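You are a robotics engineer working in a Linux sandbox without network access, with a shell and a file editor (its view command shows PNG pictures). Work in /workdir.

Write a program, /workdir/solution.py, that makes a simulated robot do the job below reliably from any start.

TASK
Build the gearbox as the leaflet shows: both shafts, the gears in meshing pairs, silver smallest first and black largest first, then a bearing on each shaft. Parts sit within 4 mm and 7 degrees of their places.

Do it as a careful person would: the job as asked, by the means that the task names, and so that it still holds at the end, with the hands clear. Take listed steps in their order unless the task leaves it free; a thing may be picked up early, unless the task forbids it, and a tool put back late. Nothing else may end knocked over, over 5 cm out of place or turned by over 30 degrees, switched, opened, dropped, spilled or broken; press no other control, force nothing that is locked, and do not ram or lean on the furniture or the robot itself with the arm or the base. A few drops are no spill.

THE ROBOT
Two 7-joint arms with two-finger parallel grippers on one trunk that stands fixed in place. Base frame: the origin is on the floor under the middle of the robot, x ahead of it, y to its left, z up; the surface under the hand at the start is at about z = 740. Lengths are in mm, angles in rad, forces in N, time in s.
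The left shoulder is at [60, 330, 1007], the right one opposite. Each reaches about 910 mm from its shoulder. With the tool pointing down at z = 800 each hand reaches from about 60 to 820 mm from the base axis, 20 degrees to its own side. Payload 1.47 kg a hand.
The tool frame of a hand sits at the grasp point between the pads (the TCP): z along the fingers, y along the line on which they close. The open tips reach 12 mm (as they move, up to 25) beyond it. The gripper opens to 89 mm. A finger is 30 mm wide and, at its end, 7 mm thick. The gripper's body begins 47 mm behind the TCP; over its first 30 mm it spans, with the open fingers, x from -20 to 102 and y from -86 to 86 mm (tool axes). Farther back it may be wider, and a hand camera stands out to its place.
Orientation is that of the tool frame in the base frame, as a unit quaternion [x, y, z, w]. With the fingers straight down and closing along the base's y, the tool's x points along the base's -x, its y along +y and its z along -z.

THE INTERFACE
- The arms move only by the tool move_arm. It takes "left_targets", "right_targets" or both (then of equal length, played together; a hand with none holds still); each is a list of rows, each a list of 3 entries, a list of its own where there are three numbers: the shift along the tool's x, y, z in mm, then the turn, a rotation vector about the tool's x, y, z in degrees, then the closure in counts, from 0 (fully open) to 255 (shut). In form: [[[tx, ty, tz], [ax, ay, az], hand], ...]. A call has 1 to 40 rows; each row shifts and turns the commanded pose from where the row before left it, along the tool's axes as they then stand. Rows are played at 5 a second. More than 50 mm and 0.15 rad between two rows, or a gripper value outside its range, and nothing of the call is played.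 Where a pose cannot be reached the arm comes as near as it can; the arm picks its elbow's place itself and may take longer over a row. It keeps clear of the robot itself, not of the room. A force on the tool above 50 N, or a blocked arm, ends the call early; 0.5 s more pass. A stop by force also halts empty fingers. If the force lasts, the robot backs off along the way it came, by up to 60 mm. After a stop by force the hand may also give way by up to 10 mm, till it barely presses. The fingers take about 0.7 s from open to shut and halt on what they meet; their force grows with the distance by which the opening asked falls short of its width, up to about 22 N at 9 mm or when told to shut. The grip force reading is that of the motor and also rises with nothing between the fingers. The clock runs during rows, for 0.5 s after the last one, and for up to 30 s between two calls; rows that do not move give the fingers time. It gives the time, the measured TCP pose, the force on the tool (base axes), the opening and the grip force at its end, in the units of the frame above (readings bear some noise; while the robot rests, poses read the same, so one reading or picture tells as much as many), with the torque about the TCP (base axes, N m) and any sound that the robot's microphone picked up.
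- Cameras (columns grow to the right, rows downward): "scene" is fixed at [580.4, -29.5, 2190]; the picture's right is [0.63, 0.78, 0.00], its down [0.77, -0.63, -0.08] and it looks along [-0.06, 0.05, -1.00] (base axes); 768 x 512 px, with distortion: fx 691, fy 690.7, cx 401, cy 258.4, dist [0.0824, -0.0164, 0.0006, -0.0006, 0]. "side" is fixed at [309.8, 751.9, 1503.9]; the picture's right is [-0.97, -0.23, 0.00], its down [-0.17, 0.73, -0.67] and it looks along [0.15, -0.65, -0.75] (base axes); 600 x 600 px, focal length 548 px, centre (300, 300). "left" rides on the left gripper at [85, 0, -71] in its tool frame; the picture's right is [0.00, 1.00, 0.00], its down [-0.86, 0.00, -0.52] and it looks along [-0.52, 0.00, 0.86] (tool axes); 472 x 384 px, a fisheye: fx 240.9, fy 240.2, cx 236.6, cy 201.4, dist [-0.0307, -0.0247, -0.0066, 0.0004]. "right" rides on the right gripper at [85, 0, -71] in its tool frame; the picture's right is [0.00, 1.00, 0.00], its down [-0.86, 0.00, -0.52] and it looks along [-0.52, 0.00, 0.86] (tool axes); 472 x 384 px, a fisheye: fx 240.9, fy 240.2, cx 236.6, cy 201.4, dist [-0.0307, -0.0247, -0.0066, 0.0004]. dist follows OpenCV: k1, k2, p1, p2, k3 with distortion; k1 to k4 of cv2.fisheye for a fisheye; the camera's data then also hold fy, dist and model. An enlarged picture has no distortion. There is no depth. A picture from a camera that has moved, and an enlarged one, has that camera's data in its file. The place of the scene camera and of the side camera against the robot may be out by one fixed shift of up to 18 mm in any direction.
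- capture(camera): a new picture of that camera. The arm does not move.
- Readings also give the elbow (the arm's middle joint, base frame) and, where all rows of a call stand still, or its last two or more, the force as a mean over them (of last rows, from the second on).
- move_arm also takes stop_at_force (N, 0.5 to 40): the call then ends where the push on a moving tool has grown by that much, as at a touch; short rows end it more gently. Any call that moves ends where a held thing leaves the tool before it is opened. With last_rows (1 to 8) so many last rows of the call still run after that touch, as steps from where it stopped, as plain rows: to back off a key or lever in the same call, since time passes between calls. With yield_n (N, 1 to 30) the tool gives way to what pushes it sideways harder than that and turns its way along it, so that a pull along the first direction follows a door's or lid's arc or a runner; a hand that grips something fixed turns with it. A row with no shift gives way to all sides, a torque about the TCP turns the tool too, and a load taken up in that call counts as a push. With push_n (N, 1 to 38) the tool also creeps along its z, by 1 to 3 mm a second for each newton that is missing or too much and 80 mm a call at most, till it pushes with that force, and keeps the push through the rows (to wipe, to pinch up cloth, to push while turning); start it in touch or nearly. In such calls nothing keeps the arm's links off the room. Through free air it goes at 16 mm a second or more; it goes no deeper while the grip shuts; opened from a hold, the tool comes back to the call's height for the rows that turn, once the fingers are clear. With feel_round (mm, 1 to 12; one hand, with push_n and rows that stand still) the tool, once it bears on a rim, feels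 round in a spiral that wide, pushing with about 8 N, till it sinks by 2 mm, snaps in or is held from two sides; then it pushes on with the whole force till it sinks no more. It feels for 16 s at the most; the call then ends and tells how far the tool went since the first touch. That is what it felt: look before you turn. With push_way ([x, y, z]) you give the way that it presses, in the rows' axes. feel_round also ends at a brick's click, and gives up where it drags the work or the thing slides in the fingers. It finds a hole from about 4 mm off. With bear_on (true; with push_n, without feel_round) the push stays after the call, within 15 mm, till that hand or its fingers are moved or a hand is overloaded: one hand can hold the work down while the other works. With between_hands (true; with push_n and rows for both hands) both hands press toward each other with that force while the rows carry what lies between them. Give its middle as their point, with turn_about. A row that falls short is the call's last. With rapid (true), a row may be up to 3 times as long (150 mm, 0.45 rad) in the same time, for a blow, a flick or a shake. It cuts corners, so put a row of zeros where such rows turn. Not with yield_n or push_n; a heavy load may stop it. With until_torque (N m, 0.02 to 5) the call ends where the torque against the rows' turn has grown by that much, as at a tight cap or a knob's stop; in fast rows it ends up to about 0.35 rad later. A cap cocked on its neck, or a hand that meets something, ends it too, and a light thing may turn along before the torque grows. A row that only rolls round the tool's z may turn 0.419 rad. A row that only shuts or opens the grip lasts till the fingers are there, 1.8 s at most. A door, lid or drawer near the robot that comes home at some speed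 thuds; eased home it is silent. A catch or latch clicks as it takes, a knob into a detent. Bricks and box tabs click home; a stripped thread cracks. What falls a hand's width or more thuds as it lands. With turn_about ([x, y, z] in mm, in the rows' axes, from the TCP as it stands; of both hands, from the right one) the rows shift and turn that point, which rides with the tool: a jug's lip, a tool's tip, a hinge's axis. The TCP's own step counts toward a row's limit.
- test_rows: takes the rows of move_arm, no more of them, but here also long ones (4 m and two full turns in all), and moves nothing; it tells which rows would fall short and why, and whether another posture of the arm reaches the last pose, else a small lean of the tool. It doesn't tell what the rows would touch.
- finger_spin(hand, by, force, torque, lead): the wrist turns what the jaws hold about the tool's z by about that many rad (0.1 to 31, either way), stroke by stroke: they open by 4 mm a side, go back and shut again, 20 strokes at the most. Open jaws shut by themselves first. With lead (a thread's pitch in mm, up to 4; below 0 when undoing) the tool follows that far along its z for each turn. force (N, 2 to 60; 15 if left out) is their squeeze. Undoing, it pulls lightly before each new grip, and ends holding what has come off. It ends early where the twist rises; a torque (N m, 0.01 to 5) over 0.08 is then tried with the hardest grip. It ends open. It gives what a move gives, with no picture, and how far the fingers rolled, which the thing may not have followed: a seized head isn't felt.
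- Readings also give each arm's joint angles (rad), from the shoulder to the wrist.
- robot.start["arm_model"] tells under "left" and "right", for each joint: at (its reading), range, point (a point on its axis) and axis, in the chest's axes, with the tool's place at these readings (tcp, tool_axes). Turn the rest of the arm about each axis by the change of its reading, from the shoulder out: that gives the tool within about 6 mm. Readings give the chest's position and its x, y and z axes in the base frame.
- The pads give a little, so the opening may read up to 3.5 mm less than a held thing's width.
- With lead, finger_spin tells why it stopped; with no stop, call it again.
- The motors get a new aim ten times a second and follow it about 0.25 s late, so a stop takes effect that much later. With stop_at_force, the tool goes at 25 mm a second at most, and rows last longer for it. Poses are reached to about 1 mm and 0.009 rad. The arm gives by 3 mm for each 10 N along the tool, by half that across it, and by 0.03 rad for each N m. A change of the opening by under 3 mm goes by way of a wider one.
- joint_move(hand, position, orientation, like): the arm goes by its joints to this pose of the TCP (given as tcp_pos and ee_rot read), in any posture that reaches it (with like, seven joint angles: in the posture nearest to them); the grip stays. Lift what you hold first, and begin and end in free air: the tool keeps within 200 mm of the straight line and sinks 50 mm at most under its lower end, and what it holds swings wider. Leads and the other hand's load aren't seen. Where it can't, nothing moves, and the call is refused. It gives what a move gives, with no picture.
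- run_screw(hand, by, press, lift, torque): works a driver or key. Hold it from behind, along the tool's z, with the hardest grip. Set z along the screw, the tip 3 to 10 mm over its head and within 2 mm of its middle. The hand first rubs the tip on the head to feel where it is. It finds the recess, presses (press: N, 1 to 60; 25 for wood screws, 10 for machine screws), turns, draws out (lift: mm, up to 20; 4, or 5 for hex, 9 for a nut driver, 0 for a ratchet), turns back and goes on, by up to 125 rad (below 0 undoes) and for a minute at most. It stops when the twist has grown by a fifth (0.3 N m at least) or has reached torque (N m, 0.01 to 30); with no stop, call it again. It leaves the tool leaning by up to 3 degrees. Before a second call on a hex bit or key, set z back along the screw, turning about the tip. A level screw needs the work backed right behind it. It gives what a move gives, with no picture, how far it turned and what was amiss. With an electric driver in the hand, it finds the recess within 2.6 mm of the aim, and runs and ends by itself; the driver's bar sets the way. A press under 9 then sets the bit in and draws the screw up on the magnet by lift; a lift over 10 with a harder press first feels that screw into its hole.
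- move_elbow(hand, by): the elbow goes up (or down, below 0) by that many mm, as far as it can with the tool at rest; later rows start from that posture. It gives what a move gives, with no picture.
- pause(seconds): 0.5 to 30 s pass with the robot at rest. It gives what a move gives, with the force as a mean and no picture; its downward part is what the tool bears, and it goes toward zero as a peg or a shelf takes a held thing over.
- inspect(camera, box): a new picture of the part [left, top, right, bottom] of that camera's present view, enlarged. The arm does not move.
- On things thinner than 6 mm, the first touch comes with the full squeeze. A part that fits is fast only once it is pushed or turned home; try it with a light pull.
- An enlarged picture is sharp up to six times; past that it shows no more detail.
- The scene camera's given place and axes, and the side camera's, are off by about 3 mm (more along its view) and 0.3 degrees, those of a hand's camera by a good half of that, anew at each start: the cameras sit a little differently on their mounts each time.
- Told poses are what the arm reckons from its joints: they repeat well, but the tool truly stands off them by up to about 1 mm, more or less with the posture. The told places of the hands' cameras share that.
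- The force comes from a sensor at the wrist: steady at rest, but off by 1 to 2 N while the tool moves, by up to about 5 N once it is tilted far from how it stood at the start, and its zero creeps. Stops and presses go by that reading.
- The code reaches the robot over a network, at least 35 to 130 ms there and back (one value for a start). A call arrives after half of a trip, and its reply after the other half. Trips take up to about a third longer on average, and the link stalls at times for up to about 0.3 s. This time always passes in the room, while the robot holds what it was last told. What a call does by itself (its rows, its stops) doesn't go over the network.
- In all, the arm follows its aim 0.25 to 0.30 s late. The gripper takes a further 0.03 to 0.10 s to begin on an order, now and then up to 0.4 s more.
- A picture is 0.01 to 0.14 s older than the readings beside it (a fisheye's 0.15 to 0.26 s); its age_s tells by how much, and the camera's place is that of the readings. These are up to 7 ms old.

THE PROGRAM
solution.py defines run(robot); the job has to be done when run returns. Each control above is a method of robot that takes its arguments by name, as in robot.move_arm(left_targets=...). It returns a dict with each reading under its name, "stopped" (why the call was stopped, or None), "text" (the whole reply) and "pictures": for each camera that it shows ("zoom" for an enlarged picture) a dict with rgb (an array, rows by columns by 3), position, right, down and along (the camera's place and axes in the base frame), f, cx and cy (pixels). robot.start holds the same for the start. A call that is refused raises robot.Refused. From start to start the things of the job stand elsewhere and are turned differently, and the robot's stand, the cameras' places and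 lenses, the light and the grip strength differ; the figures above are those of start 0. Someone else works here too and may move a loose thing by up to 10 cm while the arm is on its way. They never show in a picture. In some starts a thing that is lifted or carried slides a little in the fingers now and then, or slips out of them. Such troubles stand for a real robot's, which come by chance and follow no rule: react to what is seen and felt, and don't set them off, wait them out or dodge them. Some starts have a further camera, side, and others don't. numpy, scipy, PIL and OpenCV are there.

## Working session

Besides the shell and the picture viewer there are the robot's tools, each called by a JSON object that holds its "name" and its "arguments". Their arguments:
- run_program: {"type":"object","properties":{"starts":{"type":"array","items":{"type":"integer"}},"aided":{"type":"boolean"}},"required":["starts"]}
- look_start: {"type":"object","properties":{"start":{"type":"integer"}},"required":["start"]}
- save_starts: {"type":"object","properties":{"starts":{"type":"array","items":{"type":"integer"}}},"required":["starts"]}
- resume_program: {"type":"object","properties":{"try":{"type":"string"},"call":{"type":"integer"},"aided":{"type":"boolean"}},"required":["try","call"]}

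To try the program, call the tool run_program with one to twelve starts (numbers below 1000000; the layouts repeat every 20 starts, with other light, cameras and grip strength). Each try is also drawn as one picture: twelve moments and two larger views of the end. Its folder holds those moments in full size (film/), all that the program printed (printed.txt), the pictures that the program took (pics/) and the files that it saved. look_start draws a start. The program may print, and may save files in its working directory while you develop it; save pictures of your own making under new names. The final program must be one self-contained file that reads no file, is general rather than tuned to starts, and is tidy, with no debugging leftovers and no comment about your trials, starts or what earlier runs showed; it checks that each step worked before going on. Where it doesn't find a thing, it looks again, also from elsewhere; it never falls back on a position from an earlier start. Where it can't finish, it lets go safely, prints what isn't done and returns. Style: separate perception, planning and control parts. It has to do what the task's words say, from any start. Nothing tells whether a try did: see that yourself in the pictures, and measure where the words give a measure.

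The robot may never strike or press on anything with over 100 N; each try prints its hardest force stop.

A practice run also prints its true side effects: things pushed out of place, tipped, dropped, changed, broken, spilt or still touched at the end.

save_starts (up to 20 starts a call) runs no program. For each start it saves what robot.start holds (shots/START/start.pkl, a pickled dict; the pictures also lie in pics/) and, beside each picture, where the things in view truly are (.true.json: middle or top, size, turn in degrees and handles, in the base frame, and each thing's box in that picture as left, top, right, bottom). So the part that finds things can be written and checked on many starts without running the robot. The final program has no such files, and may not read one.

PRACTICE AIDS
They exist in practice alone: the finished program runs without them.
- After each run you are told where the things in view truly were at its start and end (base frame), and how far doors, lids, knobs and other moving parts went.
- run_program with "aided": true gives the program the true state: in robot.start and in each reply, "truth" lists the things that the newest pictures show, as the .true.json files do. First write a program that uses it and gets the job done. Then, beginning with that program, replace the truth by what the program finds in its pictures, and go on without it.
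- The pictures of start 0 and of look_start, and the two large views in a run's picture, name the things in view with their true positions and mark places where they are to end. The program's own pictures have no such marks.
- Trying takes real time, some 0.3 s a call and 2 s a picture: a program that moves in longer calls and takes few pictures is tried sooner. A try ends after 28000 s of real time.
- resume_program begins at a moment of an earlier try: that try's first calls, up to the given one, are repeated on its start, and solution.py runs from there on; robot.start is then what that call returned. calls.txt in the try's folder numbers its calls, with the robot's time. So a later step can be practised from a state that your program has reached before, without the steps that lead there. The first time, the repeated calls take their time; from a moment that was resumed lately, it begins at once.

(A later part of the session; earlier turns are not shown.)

```bash
cd /workdir; md5sum solution.py; wc -l solution.py; ls runs | tail -8
```

```text
8a13a6baa67f46de60af12b6548218a0  solution.py
2194 solution.py
039_start148
039_start149
040_start142
040_start143
040_start144
040_start145
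040_start146
040_start149
```

{"name": "run_program", "arguments": {"starts": [147,150,151,152,153,154]}}

```text
start 147: the program ran to its end; ended at 571 s after 371 calls; force stops 0; side effects: none; picture: runs/041_start147/film.png
truly, at the start (base frame, mm): crankcase half middle [397.0, -54.0, 768.0], turned 20.0 degrees; main shaft middle [478.0, 237.0, 805.0], turned -90.0 degrees; smallest silver gear middle [243.0, 153.0, 747.0], turned -83.0 degrees; small silver gear middle [281.0, 355.0, 747.0], turned -167.0 degrees; large silver gear middle [380.0, 286.0, 754.0], turned -50.0 degrees; largest silver gear middle [411.0, 370.0, 747.0], turned -43.0 degrees; ball bearing middle [519.0, 157.0, 754.0], turned -141.0 degrees; lay shaft middle [478.0, -357.0, 800.0], turned -90.0 degrees; largest black gear middle [390.0, -300.0, 756.0], turned 113.0 degrees; large black gear middle [272.0, -255.0, 756.0], turned -22.0 degrees; small black gear middle [400.0, -436.0, 747.0], turned 93.0 degrees; smallest black gear middle [323.0, -427.0, 747.0], turned -5.0 degrees; ball bearing middle [529.0, -202.0, 745.0], turned -111.0 degrees; main shaft board middle [390.0, 195.0, 755.0], turned -90.0 degrees; gearbox leaflet middle [669.0, 44.0, 873.0], turned -91.0 degrees; lay shaft board middle [390.0, -315.0, 755.0], turned -90.0 degrees
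truly, at the end (base frame, mm): crankcase half middle [397.0, -54.0, 768.0], turned 20.0 degrees; main shaft middle [418.0, -46.0, 810.0], turned 110.0 degrees; smallest silver gear middle [418.0, -46.0, 786.0], turned 137.0 degrees; small silver gear middle [418.0, -46.0, 800.0], turned 86.0 degrees; large silver gear middle [418.0, -46.0, 814.0], turned -113.0 degrees; largest silver gear middle [418.0, -46.0, 828.0], turned -117.0 degrees; ball bearing middle [418.0, -46.0, 840.0], turned -123.0 degrees; lay shaft middle [456.0, -32.0, 805.0], turned 25.0 degrees; largest black gear middle [456.0, -32.0, 786.0], turned 70.0 degrees; large black gear middle [455.0, -32.0, 800.0], turned -61.0 degrees; small black gear middle [456.0, -32.0, 814.0], turned 37.0 degrees; smallest black gear middle [456.0, -32.0, 828.0], turned -83.0 degrees; ball bearing middle [456.0, -32.0, 840.0], turned -163.0 degrees; fallen leaf middle [320.0, 530.0, 742.0], turned 153.0 degrees; fallen leaf middle [255.0, 442.0, 742.0], turned -125.0 degrees
The gearbox is built.

start 150: the program ran to its end; ended at 570 s after 365 calls; force stops 0; side effects: none; picture: runs/041_start150/film.png
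truly, at the start (base frame, mm): crankcase half middle [362.0, -87.0, 768.0], turned 33.0 degrees; main shaft middle [478.0, 187.0, 805.0], turned -90.0 degrees; smallest silver gear middle [326.0, 216.0, 756.0], turned 41.0 degrees; small silver gear middle [235.0, 129.0, 747.0], turned -11.0 degrees; large silver gear middle [446.0, 245.0, 750.0], turned -153.0 degrees; largest silver gear middle [469.0, 109.0, 756.0], turned -82.0 degrees; ball bearing middle [549.0, 15.0, 745.0], turned -127.0 degrees; lay shaft middle [478.0, -407.0, 800.0], turned -90.0 degrees; largest black gear middle [306.0, -391.0, 756.0], turned 76.0 degrees; large black gear middle [325.0, -542.0, 747.0], turned 109.0 degrees; small black gear middle [400.0, -270.0, 753.0], turned 129.0 degrees; smallest black gear middle [310.0, -309.0, 756.0], turned 43.0 degrees; ball bearing middle [562.0, -275.0, 745.0], turned -40.0 degrees; main shaft board middle [390.0, 145.0, 755.0], turned -90.0 degrees; gearbox leaflet middle [693.0, 26.0, 873.0], turned -90.0 degrees; lay shaft board middle [390.0, -365.0, 755.0], turned -90.0 degrees
truly, at the end (base frame, mm): crankcase half middle [362.0, -87.0, 768.0], turned 33.0 degrees; main shaft middle [381.0, -75.0, 810.0], turned 45.0 degrees; smallest silver gear middle [381.0, -75.0, 786.0], turned -10.0 degrees; small silver gear middle [380.0, -75.0, 800.0], turned -157.0 degrees; large silver gear middle [380.0, -75.0, 814.0], turned 165.0 degrees; largest silver gear middle [381.0, -75.0, 828.0], turned -138.0 degrees; ball bearing middle [414.0, -53.0, 840.0], turned 55.0 degrees; lay shaft middle [414.0, -54.0, 805.0], turned -124.0 degrees; largest black gear middle [414.0, -54.0, 786.0], turned 65.0 degrees; large black gear middle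 [415.0, -53.0, 800.0], turned 107.0 degrees; small black gear middle [414.0, -53.0, 814.0], turned 68.0 degrees; smallest black gear middle [415.0, -53.0, 828.0], turned -9.0 degrees; ball bearing middle [381.0, -75.0, 840.0], turned -61.0 degrees; fallen leaf middle [320.0, 480.0, 742.0], turned 153.0 degrees; fallen leaf middle [255.0, 392.0, 742.0], turned -125.0 degrees; lay shaft board middle [390.0, -365.0, 755.0], turned -90.0 degrees
truly, parts that move: choke knob slides from 0 (shut) to 13 (open) mm: 0 at the start, 0 to 0 on the way, 0 at the end
The gearbox is built.

start 151: the program ran to its end; ended at 542 s after 338 calls; force stops 0; side effects: none; picture: runs/041_start151/film.png
truly, at the start (base frame, mm): crankcase half middle [569.0, -148.0, 768.0], turned -81.0 degrees; main shaft middle [578.0, 137.0, 805.0], turned -90.0 degrees; smallest silver gear middle [526.0, 273.0, 747.0], turned -90.0 degrees; small silver gear middle [466.0, 185.0, 754.0], turned 123.0 degrees; large silver gear middle [423.0, -208.0, 747.0], turned 7.0 degrees; largest silver gear middle [382.0, 131.0, 756.0], turned -128.0 degrees; ball bearing middle [628.0, 108.0, 751.0], turned -42.0 degrees; lay shaft middle [583.0, -449.0, 800.0], turned -94.0 degrees; largest black gear middle [407.0, -340.0, 756.0], turned -44.0 degrees; large black gear middle [366.0, -118.0, 747.0], turned -23.0 degrees; small black gear middle [498.0, -551.0, 747.0], turned -172.0 degrees; smallest black gear middle [546.0, -401.0, 756.0], turned -1.0 degrees; ball bearing middle [584.0, -533.0, 745.0], turned -16.0 degrees; lay shaft board middle [498.0, -402.0, 755.0], turned -94.0 degrees; main shaft board middle [490.0, 95.0, 755.0], turned -90.0 degrees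; pebble middle [612.0, 247.0, 742.0], turned -40.0 degrees
truly, at the end (base frame, mm): crankcase half middle [569.0, -148.0, 768.0], turned -81.0 degrees; main shaft middle [572.0, -170.0, 810.0], turned -51.0 degrees; smallest silver gear middle [572.0, -170.0, 786.0], turned -76.0 degrees; small silver gear middle [572.0, -170.0, 800.0], turned -57.0 degrees; large silver gear middle [572.0, -171.0, 814.0], turned -138.0 degrees; largest silver gear middle [572.0, -170.0, 828.0], turned -43.0 degrees; ball bearing middle [578.0, -210.0, 840.0], turned 59.0 degrees; lay shaft middle [578.0, -210.0, 805.0], turned 106.0 degrees; largest black gear middle [578.0, -210.0, 786.0], turned -124.0 degrees; large black gear middle [578.0, -210.0, 800.0], turned 179.0 degrees; small black gear middle [578.0, -210.0, 814.0], turned 40.0 degrees; smallest black gear middle [578.0, -210.0, 828.0], turned -177.0 degrees; ball bearing middle [572.0, -170.0, 840.0], turned 150.0 degrees; fallen leaf middle [420.0, 430.0, 742.0], turned 153.0 degrees; fallen leaf middle [355.0, 342.0, 742.0], turned -125.0 degrees
truly, parts that move: choke knob slides from 0 (shut) to 13 (open) mm: 0 at the start, 0 to 0 on the way, 0 at the end; idle screw turns from 0 (shut) to 540 (open) degrees: 180 at the start, 180 to 180 on the way, 180 at the end
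The gearbox is built.

start 152: the program ran to its end; ended at 733 s after 436 calls; force stops 0; side effects: none; picture: runs/041_start152/film.png
truly, at the start (base frame, mm): crankcase half middle [510.0, -60.0, 768.0], turned -90.0 degrees; main shaft middle [578.0, 237.0, 805.0], turned -90.0 degrees; smallest silver gear middle [371.0, 150.0, 756.0], turned -115.0 degrees; small silver gear middle [354.0, -42.0, 747.0], turned 89.0 degrees; large silver gear middle [473.0, 167.0, 756.0], turned -148.0 degrees; largest silver gear middle [497.0, 356.0, 747.0], turned -71.0 degrees; ball bearing middle [632.0, 26.0, 745.0], turned -73.0 degrees; lay shaft middle [578.0, -357.0, 800.0], turned -90.0 degrees; largest black gear middle [511.0, -349.0, 756.0], turned 61.0 degrees; large black gear middle [379.0, -169.0, 747.0], turned -48.0 degrees; small black gear middle [513.0, -461.0, 747.0], turned 120.0 degrees; smallest black gear middle [336.0, -323.0, 747.0], turned -176.0 degrees; ball bearing middle [661.0, -234.0, 745.0], turned -111.0 degrees; lay shaft board middle [490.0, -315.0, 755.0], turned -90.0 degrees; main shaft board middle [490.0, 195.0, 755.0], turned -90.0 degrees; oily cotton waste middle [767.0, -334.0, 756.0]
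truly, at the end (base frame, mm): crankcase half middle [510.0, -60.0, 768.0], turned -90.0 degrees; main shaft middle [510.0, -82.0, 810.0], turned -24.0 degrees; smallest silver gear middle [510.0, -82.0, 786.0], turned -18.0 degrees; small silver gear middle [510.0, -82.0, 800.0], turned -89.0 degrees; large silver gear middle [510.0, -83.0, 814.0], turned -166.0 degrees; largest silver gear middle [510.0, -82.0, 828.0], turned -70.0 degrees; ball bearing middle [510.0, -122.0, 840.0], turned -173.0 degrees; lay shaft middle [510.0, -122.0, 805.0], turned -92.0 degrees; largest black gear middle [510.0, -122.0, 786.0], turned -3.0 degrees; large black gear middle [510.0, -122.0, 800.0], turned -173.0 degrees; small black gear middle [510.0, -122.0, 814.0], turned 167.0 degrees; smallest black gear middle [510.0, -122.0, 828.0], turned 98.0 degrees; ball bearing middle [510.0, -82.0, 840.0], turned 59.0 degrees; fallen leaf middle [420.0, 530.0, 742.0], turned 153.0 degrees; fallen leaf middle [355.0, 442.0, 742.0], turned -125.0 degrees
truly, parts that move: choke knob slides from 0 (shut) to 13 (open) mm: 0 at the start, 0 to 0 on the way, 0 at the end
small black gear on the lay seat: the small black gear slipped out of the fingers
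small black gear on the lay seat: the fingers met something on the way to the small black gear
small black gear on the lay seat: the fingers met something on the way to the small black gear
small black gear on the lay seat: the fingers met something on the way to the small black gear
small black gear on the lay seat: the fingers met something on the way to the small black gear
ball bearing on the lay seat: the ball bearing slipped out of the fingers
The gearbox is built.

start 153: the program ran to its end; ended at 591 s after 359 calls; force stops 0; side effects: none; picture: runs/041_start153/film.png
truly, at the start (base frame, mm): crankcase half middle [559.0, -18.0, 768.0], turned 93.0 degrees; main shaft middle [628.0, 287.0, 805.0], turned -90.0 degrees; smallest silver gear middle [525.0, 170.0, 756.0], turned 18.0 degrees; small silver gear middle [383.0, 270.0, 747.0], turned 32.0 degrees; large silver gear middle [438.0, -25.0, 747.0], turned -10.0 degrees; largest silver gear middle [531.0, 287.0, 756.0], turned -109.0 degrees; ball bearing middle [670.0, 164.0, 752.0], turned 55.0 degrees; lay shaft middle [645.0, -319.0, 800.0], turned -91.0 degrees; largest black gear middle [433.0, -100.0, 747.0], turned -103.0 degrees; large black gear middle [564.0, -229.0, 756.0], turned -68.0 degrees; small black gear middle [542.0, -436.0, 747.0], turned -93.0 degrees; smallest black gear middle [422.0, -378.0, 747.0], turned 53.0 degrees; ball bearing middle [704.0, -144.0, 745.0], turned 101.0 degrees; main shaft board middle [540.0, 245.0, 755.0], turned -90.0 degrees; lay shaft board middle [558.0, -275.0, 755.0], turned -91.0 degrees; fallen leaf middle [405.0, 492.0, 742.0], turned -125.0 degrees
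truly, at the end (base frame, mm): crankcase half middle [559.0, -18.0, 768.0], turned 93.0 degrees; main shaft middle [558.0, 4.0, 810.0], turned 179.0 degrees; smallest silver gear middle [558.0, 4.0, 786.0], turned 4.0 degrees; small silver gear middle [558.0, 4.0, 800.0], turned -43.0 degrees; large silver gear middle [558.0, 4.0, 814.0], turned 105.0 degrees; largest silver gear middle [558.0, 4.0, 828.0], turned -127.0 degrees; ball bearing middle [556.0, 44.0, 840.0], turned -37.0 degrees; lay shaft middle [556.0, 44.0, 805.0], turned 98.0 degrees; largest black gear middle [556.0, 44.0, 786.0], turned -65.0 degrees; large black gear middle [556.0, 44.0, 800.0], turned -49.0 degrees; small black gear middle [555.0, 44.0, 814.0], turned 100.0 degrees; smallest black gear middle [556.0, 44.0, 828.0], turned 71.0 degrees; ball bearing middle [558.0, 4.0, 840.0], turned -94.0 degrees; fallen leaf middle [405.0, 492.0, 742.0], turned -125.0 degrees; fallen leaf middle [470.0, 580.0, 742.0], turned 153.0 degrees
truly, parts that move: choke knob slides from 0 (shut) to 13 (open) mm: 0 at the start, 0 to 0 on the way, 0 at the end
The gearbox is built.

start 154: the program ran to its end; ended at 686 s after 422 calls; force stops 0; side effects: none; picture: runs/041_start154/film.png
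truly, at the start (base frame, mm): crankcase half middle [467.0, -92.0, 768.0], turned 8.0 degrees; main shaft middle [578.0, 187.0, 805.0], turned -90.0 degrees; smallest silver gear middle [348.0, 140.0, 750.0], turned 172.0 degrees; small silver gear middle [550.0, 244.0, 750.0], turned -92.0 degrees; large silver gear middle [436.0, 98.0, 756.0], turned -165.0 degrees; largest silver gear middle [501.0, 67.0, 756.0], turned 83.0 degrees; ball bearing middle [612.0, 122.0, 754.0], turned 41.0 degrees; lay shaft middle [578.0, -407.0, 800.0], turned -90.0 degrees; largest black gear middle [492.0, -323.0, 756.0], turned -90.0 degrees; large black gear middle [357.0, -235.0, 747.0], turned 68.0 degrees; small black gear middle [439.0, -229.0, 747.0], turned 168.0 degrees; smallest black gear middle [537.0, -500.0, 747.0], turned -7.0 degrees; ball bearing middle [673.0, -384.0, 745.0], turned 76.0 degrees; main shaft board middle [490.0, 145.0, 755.0], turned -90.0 degrees; lay shaft board middle [490.0, -365.0, 755.0], turned -90.0 degrees; pebble middle [612.0, 297.0, 742.0], turned -40.0 degrees
truly, at the end (base frame, mm): crankcase half middle [467.0, -92.0, 768.0], turned 8.0 degrees; main shaft middle [489.0, -89.0, 810.0], turned 97.0 degrees; smallest silver gear middle [489.0, -89.0, 786.0], turned 14.0 degrees; small silver gear middle [488.0, -89.0, 800.0], turned -172.0 degrees; large silver gear middle [488.0, -89.0, 814.0], turned -142.0 degrees; largest silver gear middle [489.0, -89.0, 828.0], turned 178.0 degrees; ball bearing middle [489.0, -89.0, 840.0], turned -134.0 degrees; lay shaft middle [528.0, -83.0, 805.0], turned -7.0 degrees; largest black gear middle [528.0, -83.0, 786.0], turned -141.0 degrees; large black gear middle [528.0, -83.0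, 800.0], turned 16.0 degrees; small black gear middle [528.0, -83.0, 814.0], turned 110.0 degrees; smallest black gear middle [528.0, -84.0, 828.0], turned -150.0 degrees; ball bearing middle [528.0, -84.0, 840.0], turned -166.0 degrees; fallen leaf middle [420.0, 480.0, 742.0], turned 153.0 degrees; fallen leaf middle [355.0, 392.0, 742.0], turned -125.0 degrees
truly, parts that move: choke knob slides from 0 (shut) to 13 (open) mm: 0 at the start, 0 to 0 on the way, 0 at the end
large silver gear on the main seat: the fingers closed on nothing instead of the large silver gear
large silver gear on the main seat: the large silver gear slipped out of the fingers
smallest black gear on the lay seat: the smallest black gear slipped out of the fingers
The gearbox is built.
```

View /workdir/runs/041_start152/film.png

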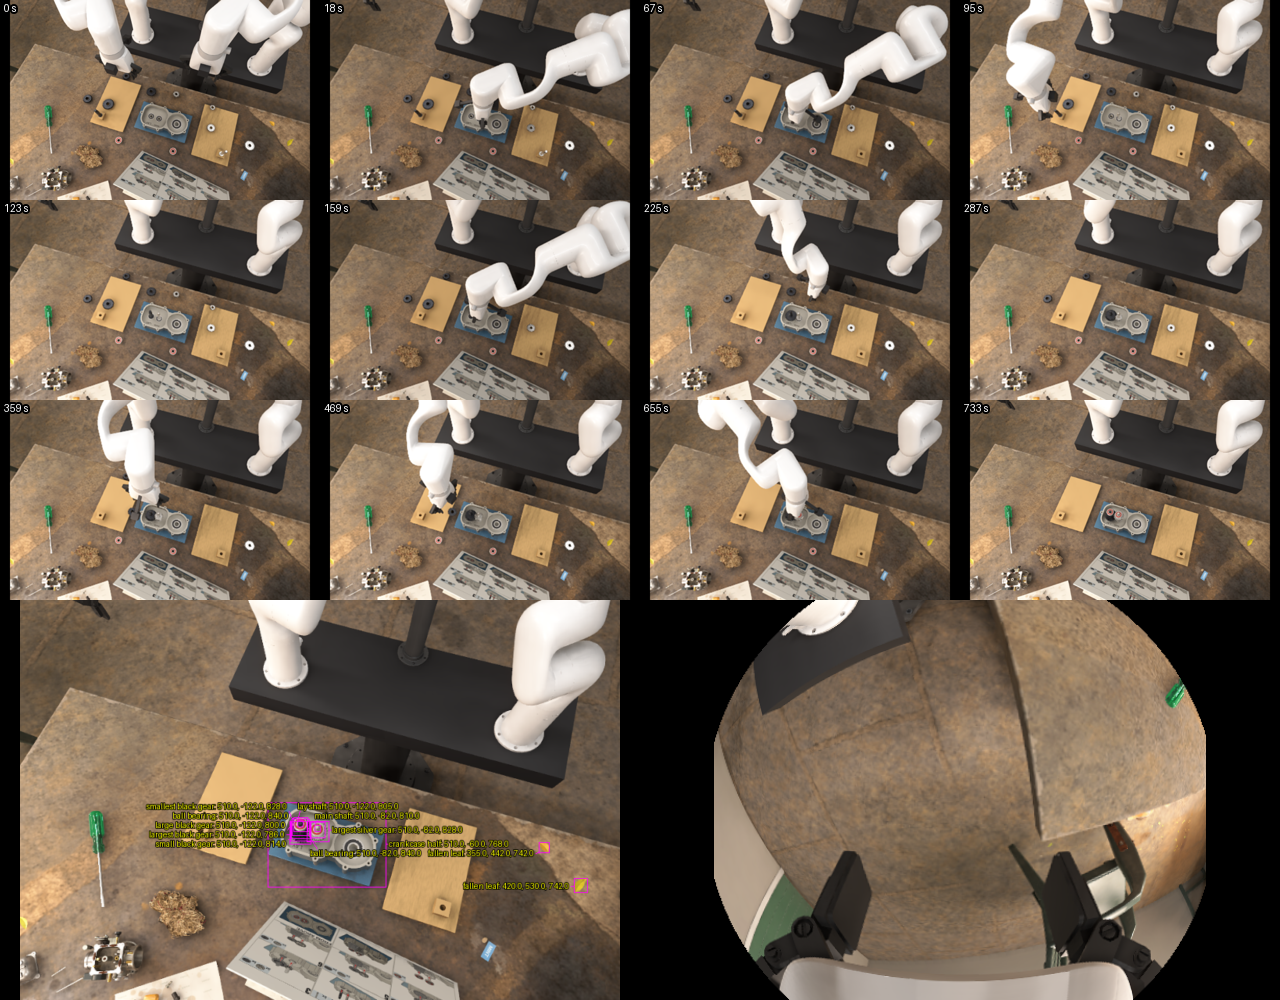

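View /workdir/runs/041_start154/film.png

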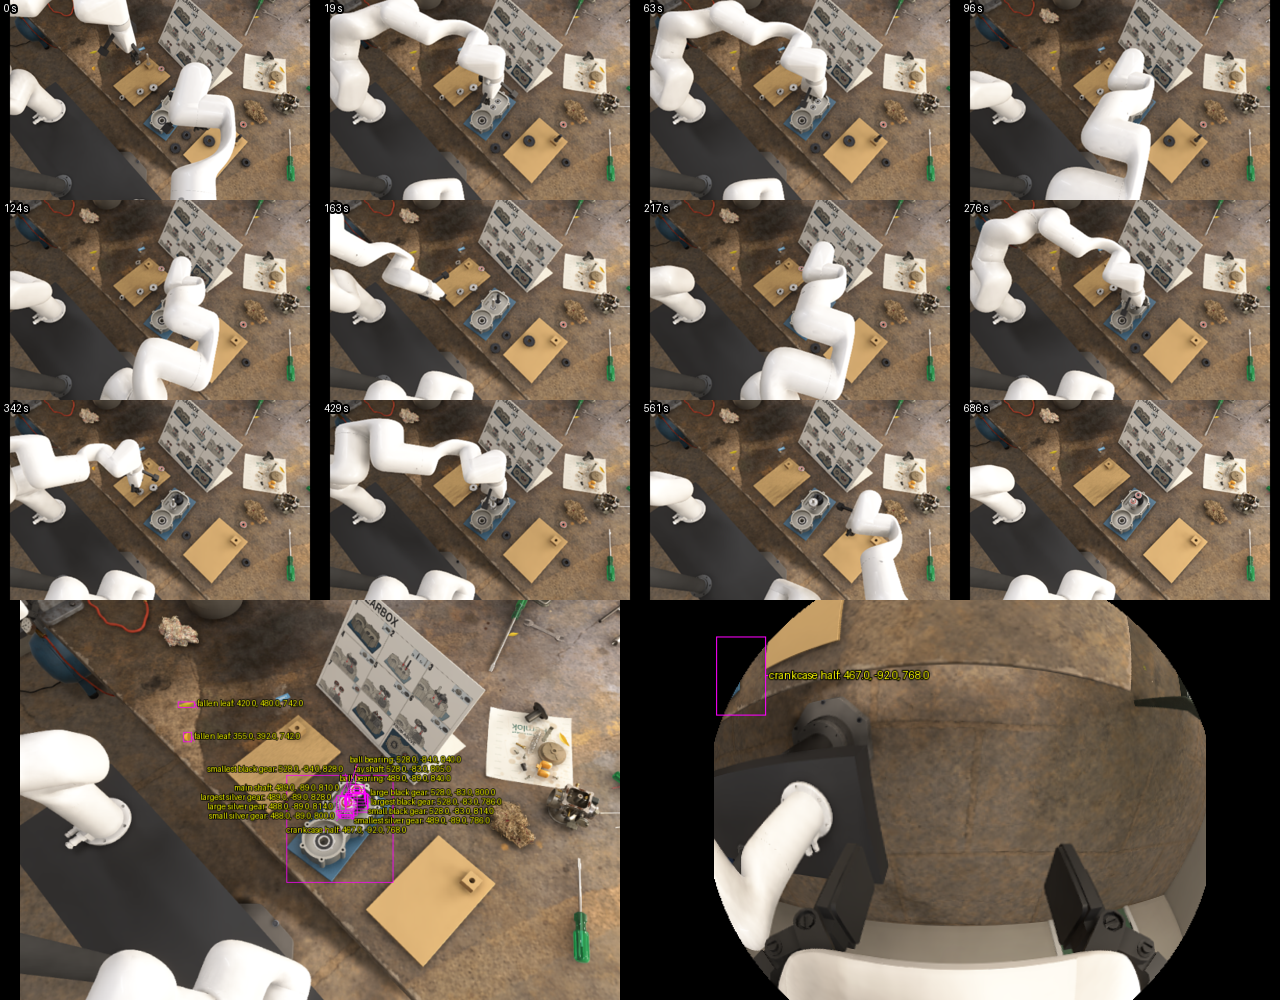

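```bash
cd /workdir; for r in runs/040_* runs/041_*; do echo "== $r"; cat $r/printed.txt; done; echo; grep -n -i "stop" runs/041_start152/calls.txt | head -5; head -3 runs/041_start152/calls.txt
```

```text
== runs/040_start142
The gearbox is built.
== runs/040_start143
small black gear on the lay seat: the fingers closed on nothing instead of the small black gear
The gearbox is built.
== runs/040_start144
The gearbox is built.
== runs/040_start145
smallest silver gear on the main seat: the fingers closed on nothing instead of the smallest silver gear
The gearbox is built.
== runs/040_start146
The gearbox is built.
== runs/040_start149
The gearbox is built.
== runs/041_start147
The gearbox is built.
== runs/041_start150
The gearbox is built.
== runs/041_start151
The gearbox is built.
== runs/041_start152
small black gear on the lay seat: the small black gear slipped out of the fingers
small black gear on the lay seat: the fingers met something on the way to the small black gear
small black gear on the lay seat: the fingers met something on the way to the small black gear
small black gear on the lay seat: the fingers met something on the way to the small black gear
small black gear on the lay seat: the fingers met something on the way to the small black gear
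ball bearing on the lay seat: the ball bearing slipped out of the fingers
The gearbox is built.
== runs/041_start153
The gearbox is built.
== runs/041_start154
large silver gear on the main seat: the fingers closed on nothing instead of the large silver gear
large silver gear on the main seat: the large silver gear slipped out of the fingers
smallest black gear on the lay seat: the smallest black gear slipped out of the fingers
The gearbox is built.

1 0.1 s test_rows
2 4.1 s move_arm
3 5.5 s joint_move
```

```bash
cd /workdir; ls runs/041_start152/pics | grep png | tr '\n' ' ' | cut -c1-4000; echo; awk '$2>395 && $2<560' runs/041_start152/calls.txt | tr '\n' ';' | cut -c1-4000; echo; grep -n -i -E "start [0-9]|trial|earlier run|debug|truth|open\(|TODO" solution.py | head; cat dev/p.py | head -30
```

```text
000_left.png 000_right.png 000_scene.png 000_side.png 009_scene.png 010_zoom.png 011_zoom.png 012_zoom.png 013_zoom.png 014_zoom.png 015_zoom.png 016_zoom.png 017_zoom.png 021_left.png 024_left.png 028_left.png 032_zoom.png 036_zoom.png 044_left.png 045_zoom.png 056_left.png 057_zoom.png 065_right.png 068_right.png 072_right.png 075_zoom.png 079_zoom.png 088_right.png 089_zoom.png 099_right.png 100_zoom.png 107_zoom.png 111_zoom.png 119_left.png 120_zoom.png 131_left.png 132_zoom.png 140_zoom.png 144_zoom.png 153_right.png 154_zoom.png 164_right.png 165_zoom.png 168_zoom.png 171_zoom.png 179_right.png 180_zoom.png 190_right.png 191_zoom.png 194_zoom.png 198_zoom.png 206_right.png 207_zoom.png 216_right.png 217_zoom.png 224_zoom.png 227_zoom.png 235_left.png 236_zoom.png 246_left.png 247_zoom.png 254_zoom.png 257_zoom.png 268_right.png 269_zoom.png 272_zoom.png 276_zoom.png 277_zoom.png 278_zoom.png 279_zoom.png 282_zoom.png 286_zoom.png 294_zoom.png 298_zoom.png 306_zoom.png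 310_zoom.png 318_zoom.png 322_zoom.png 330_zoom.png 334_zoom.png 341_right.png 342_zoom.png 352_right.png 353_zoom.png 359_zoom.png 362_zoom.png 370_left.png 371_zoom.png 380_left.png 381_zoom.png 388_zoom.png 392_zoom.png 399_right.png 400_zoom.png 412_right.png 413_zoom.png 416_zoom.png 419_zoom.png 426_right.png 427_zoom.png 437_right.png 438_zoom.png 444_zoom.png 447_zoom.png 458_zoom.png 461_zoom.png 468_left.png 469_zoom.png 478_left.png 479_zoom.png 

254 395.7 s move_arm;255 397.5 s move_arm;256 397.7 s test_rows;257 400.5 s move_arm;258 400.6 s inspect;259 409.5 s test_rows;260 412.1 s move_arm;261 412.1 s inspect;262 420.8 s test_rows;263 423.5 s move_arm;264 424.8 s move_arm;265 426.0 s move_arm;266 427.8 s move_arm;267 428.0 s test_rows;268 430.6 s move_arm;269 430.6 s inspect;270 439.0 s test_rows;271 441.4 s move_arm;272 441.4 s inspect;273 450.5 s test_rows;274 453.1 s move_arm;275 454.3 s move_arm;276 455.6 s move_arm;277 457.4 s move_arm;278 457.6 s test_rows;279 460.2 s move_arm;280 460.3 s inspect;281 469.0 s test_rows;282 471.6 s move_arm;283 471.7 s inspect;284 480.6 s test_rows;285 483.2 s move_arm;286 484.6 s move_arm;287 485.9 s move_arm;288 487.6 s move_arm;289 487.9 s test_rows;290 489.9 s move_arm;291 489.9 s inspect;292 498.8 s test_rows;293 501.8 s move_arm;294 501.8 s inspect;295 510.8 s test_rows;296 515.0 s move_arm;297 516.7 s move_arm;298 518.1 s move_arm;299 518.2 s test_rows;300 521.0 s move_arm;301 521.0 s capture;302 521.1 s inspect;303 521.3 s test_rows;304 522.7 s move_arm;305 524.1 s move_arm;306 528.3 s move_arm;307 529.3 s move_arm;308 530.9 s move_arm;309 531.1 s test_rows;310 536.7 s move_arm;311 536.8 s capture;312 536.9 s inspect;313 537.0 s test_rows;314 541.0 s move_arm;315 545.3 s joint_move;316 545.5 s test_rows;317 548.7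 s move_arm;318 548.7 s inspect;319 551.2 s test_rows;320 552.8 s move_arm;321 552.9 s inspect;322 555.2 s test_rows;323 559.4 s move_arm;

768:        trials = [(roll, distance) for roll in rolls for distance in distances]
770:        for index, (roll, distance) in enumerate(trials):
777:            roll, distance = trials[which[cell]]
exec(open('/workdir/dev/lib.py').read())
run=sys.argv[1]; ims=[]
for n in sys.argv[2:]:
    f=glob.glob(f'/workdir/runs/{run}/pics/{int(n):03d}_*.png')[0]; p=pload(f); im=p['rgb'].copy()
    cv2.putText(im,n,(5,20),0,0.6,(255,255,0),2); ims.append(im); print(n,np.round(p['position']),np.round(p['along'],2))
S=float(os.environ.get('S',0.75))
sheet([cv2.resize(i,None,fx=S,fy=S,interpolation=cv2.INTER_AREA) for i in ims],min(len(ims),int(os.environ.get('C',5))))
```

```bash
cd /workdir; C=4 S=0.62 python3 dev/p.py 041_start152 269 272 276 282 286 298 310 322 330 334 341 342
```

```text
269 [ 510. -207.  980.] [-0.    0.52 -0.86]
272 [ 596. -121.  977.] [-0.51 -0.   -0.86]
276 [ 596. -121. 1080.] [-0.51 -0.   -0.86]
282 [ 512. -137.  977.] [ 0.   -0.52 -0.86]
286 [ 507. -243.  928.] [ 0.04  0.15 -0.99]
298 [ 509. -239.  928.] [ 0.03  0.14 -0.99]
310 [ 509. -242.  929.] [ 0.02  0.14 -0.99]
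322 [ 508. -239.  929.] [ 0.02  0.14 -0.99]
330 [ 513. -307.  976.] [ 0.    0.51 -0.86]
334 [ 470. -235.  929.] [ 0.24  0.08 -0.97]
341 [ 517. -213.  977.] [-0.04  0.51 -0.86]
342 [ 517. -213.  977.] [-0.04  0.51 -0.86]
```

View /tmp/m.png

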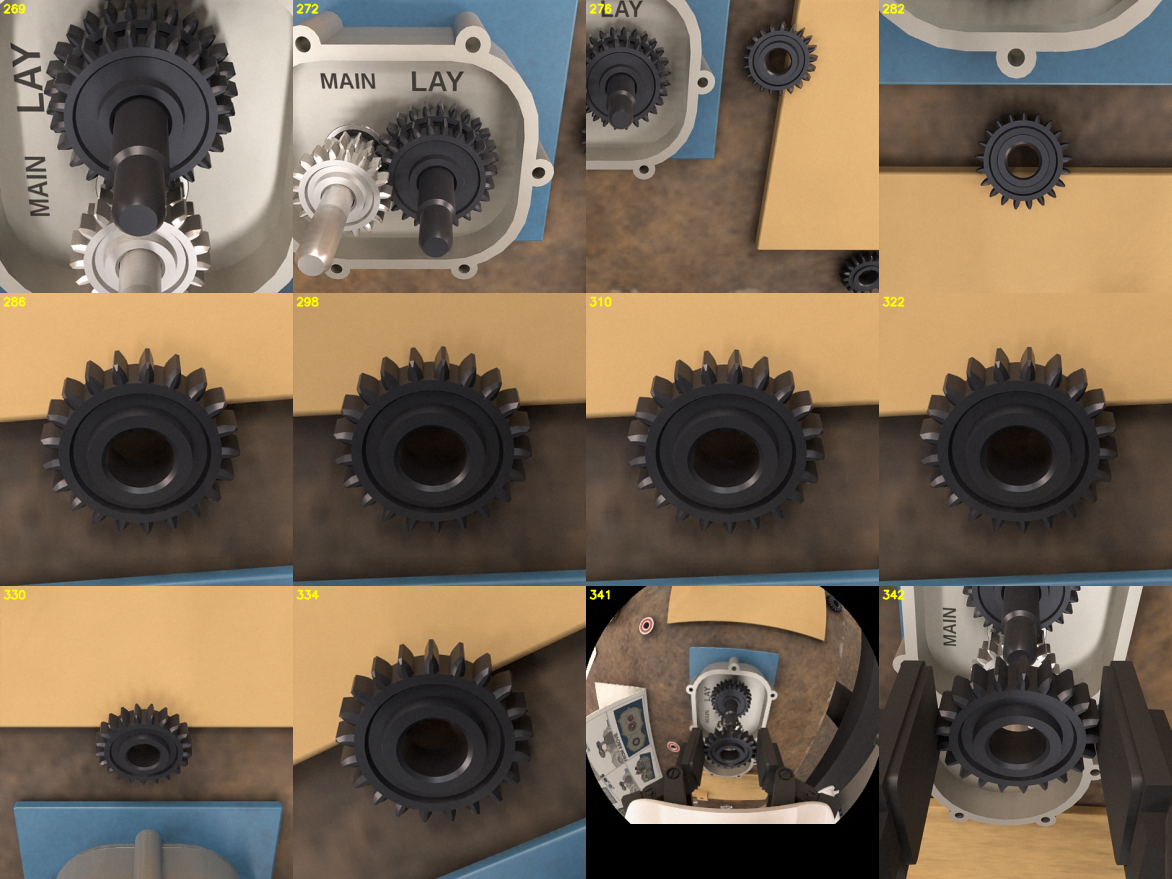

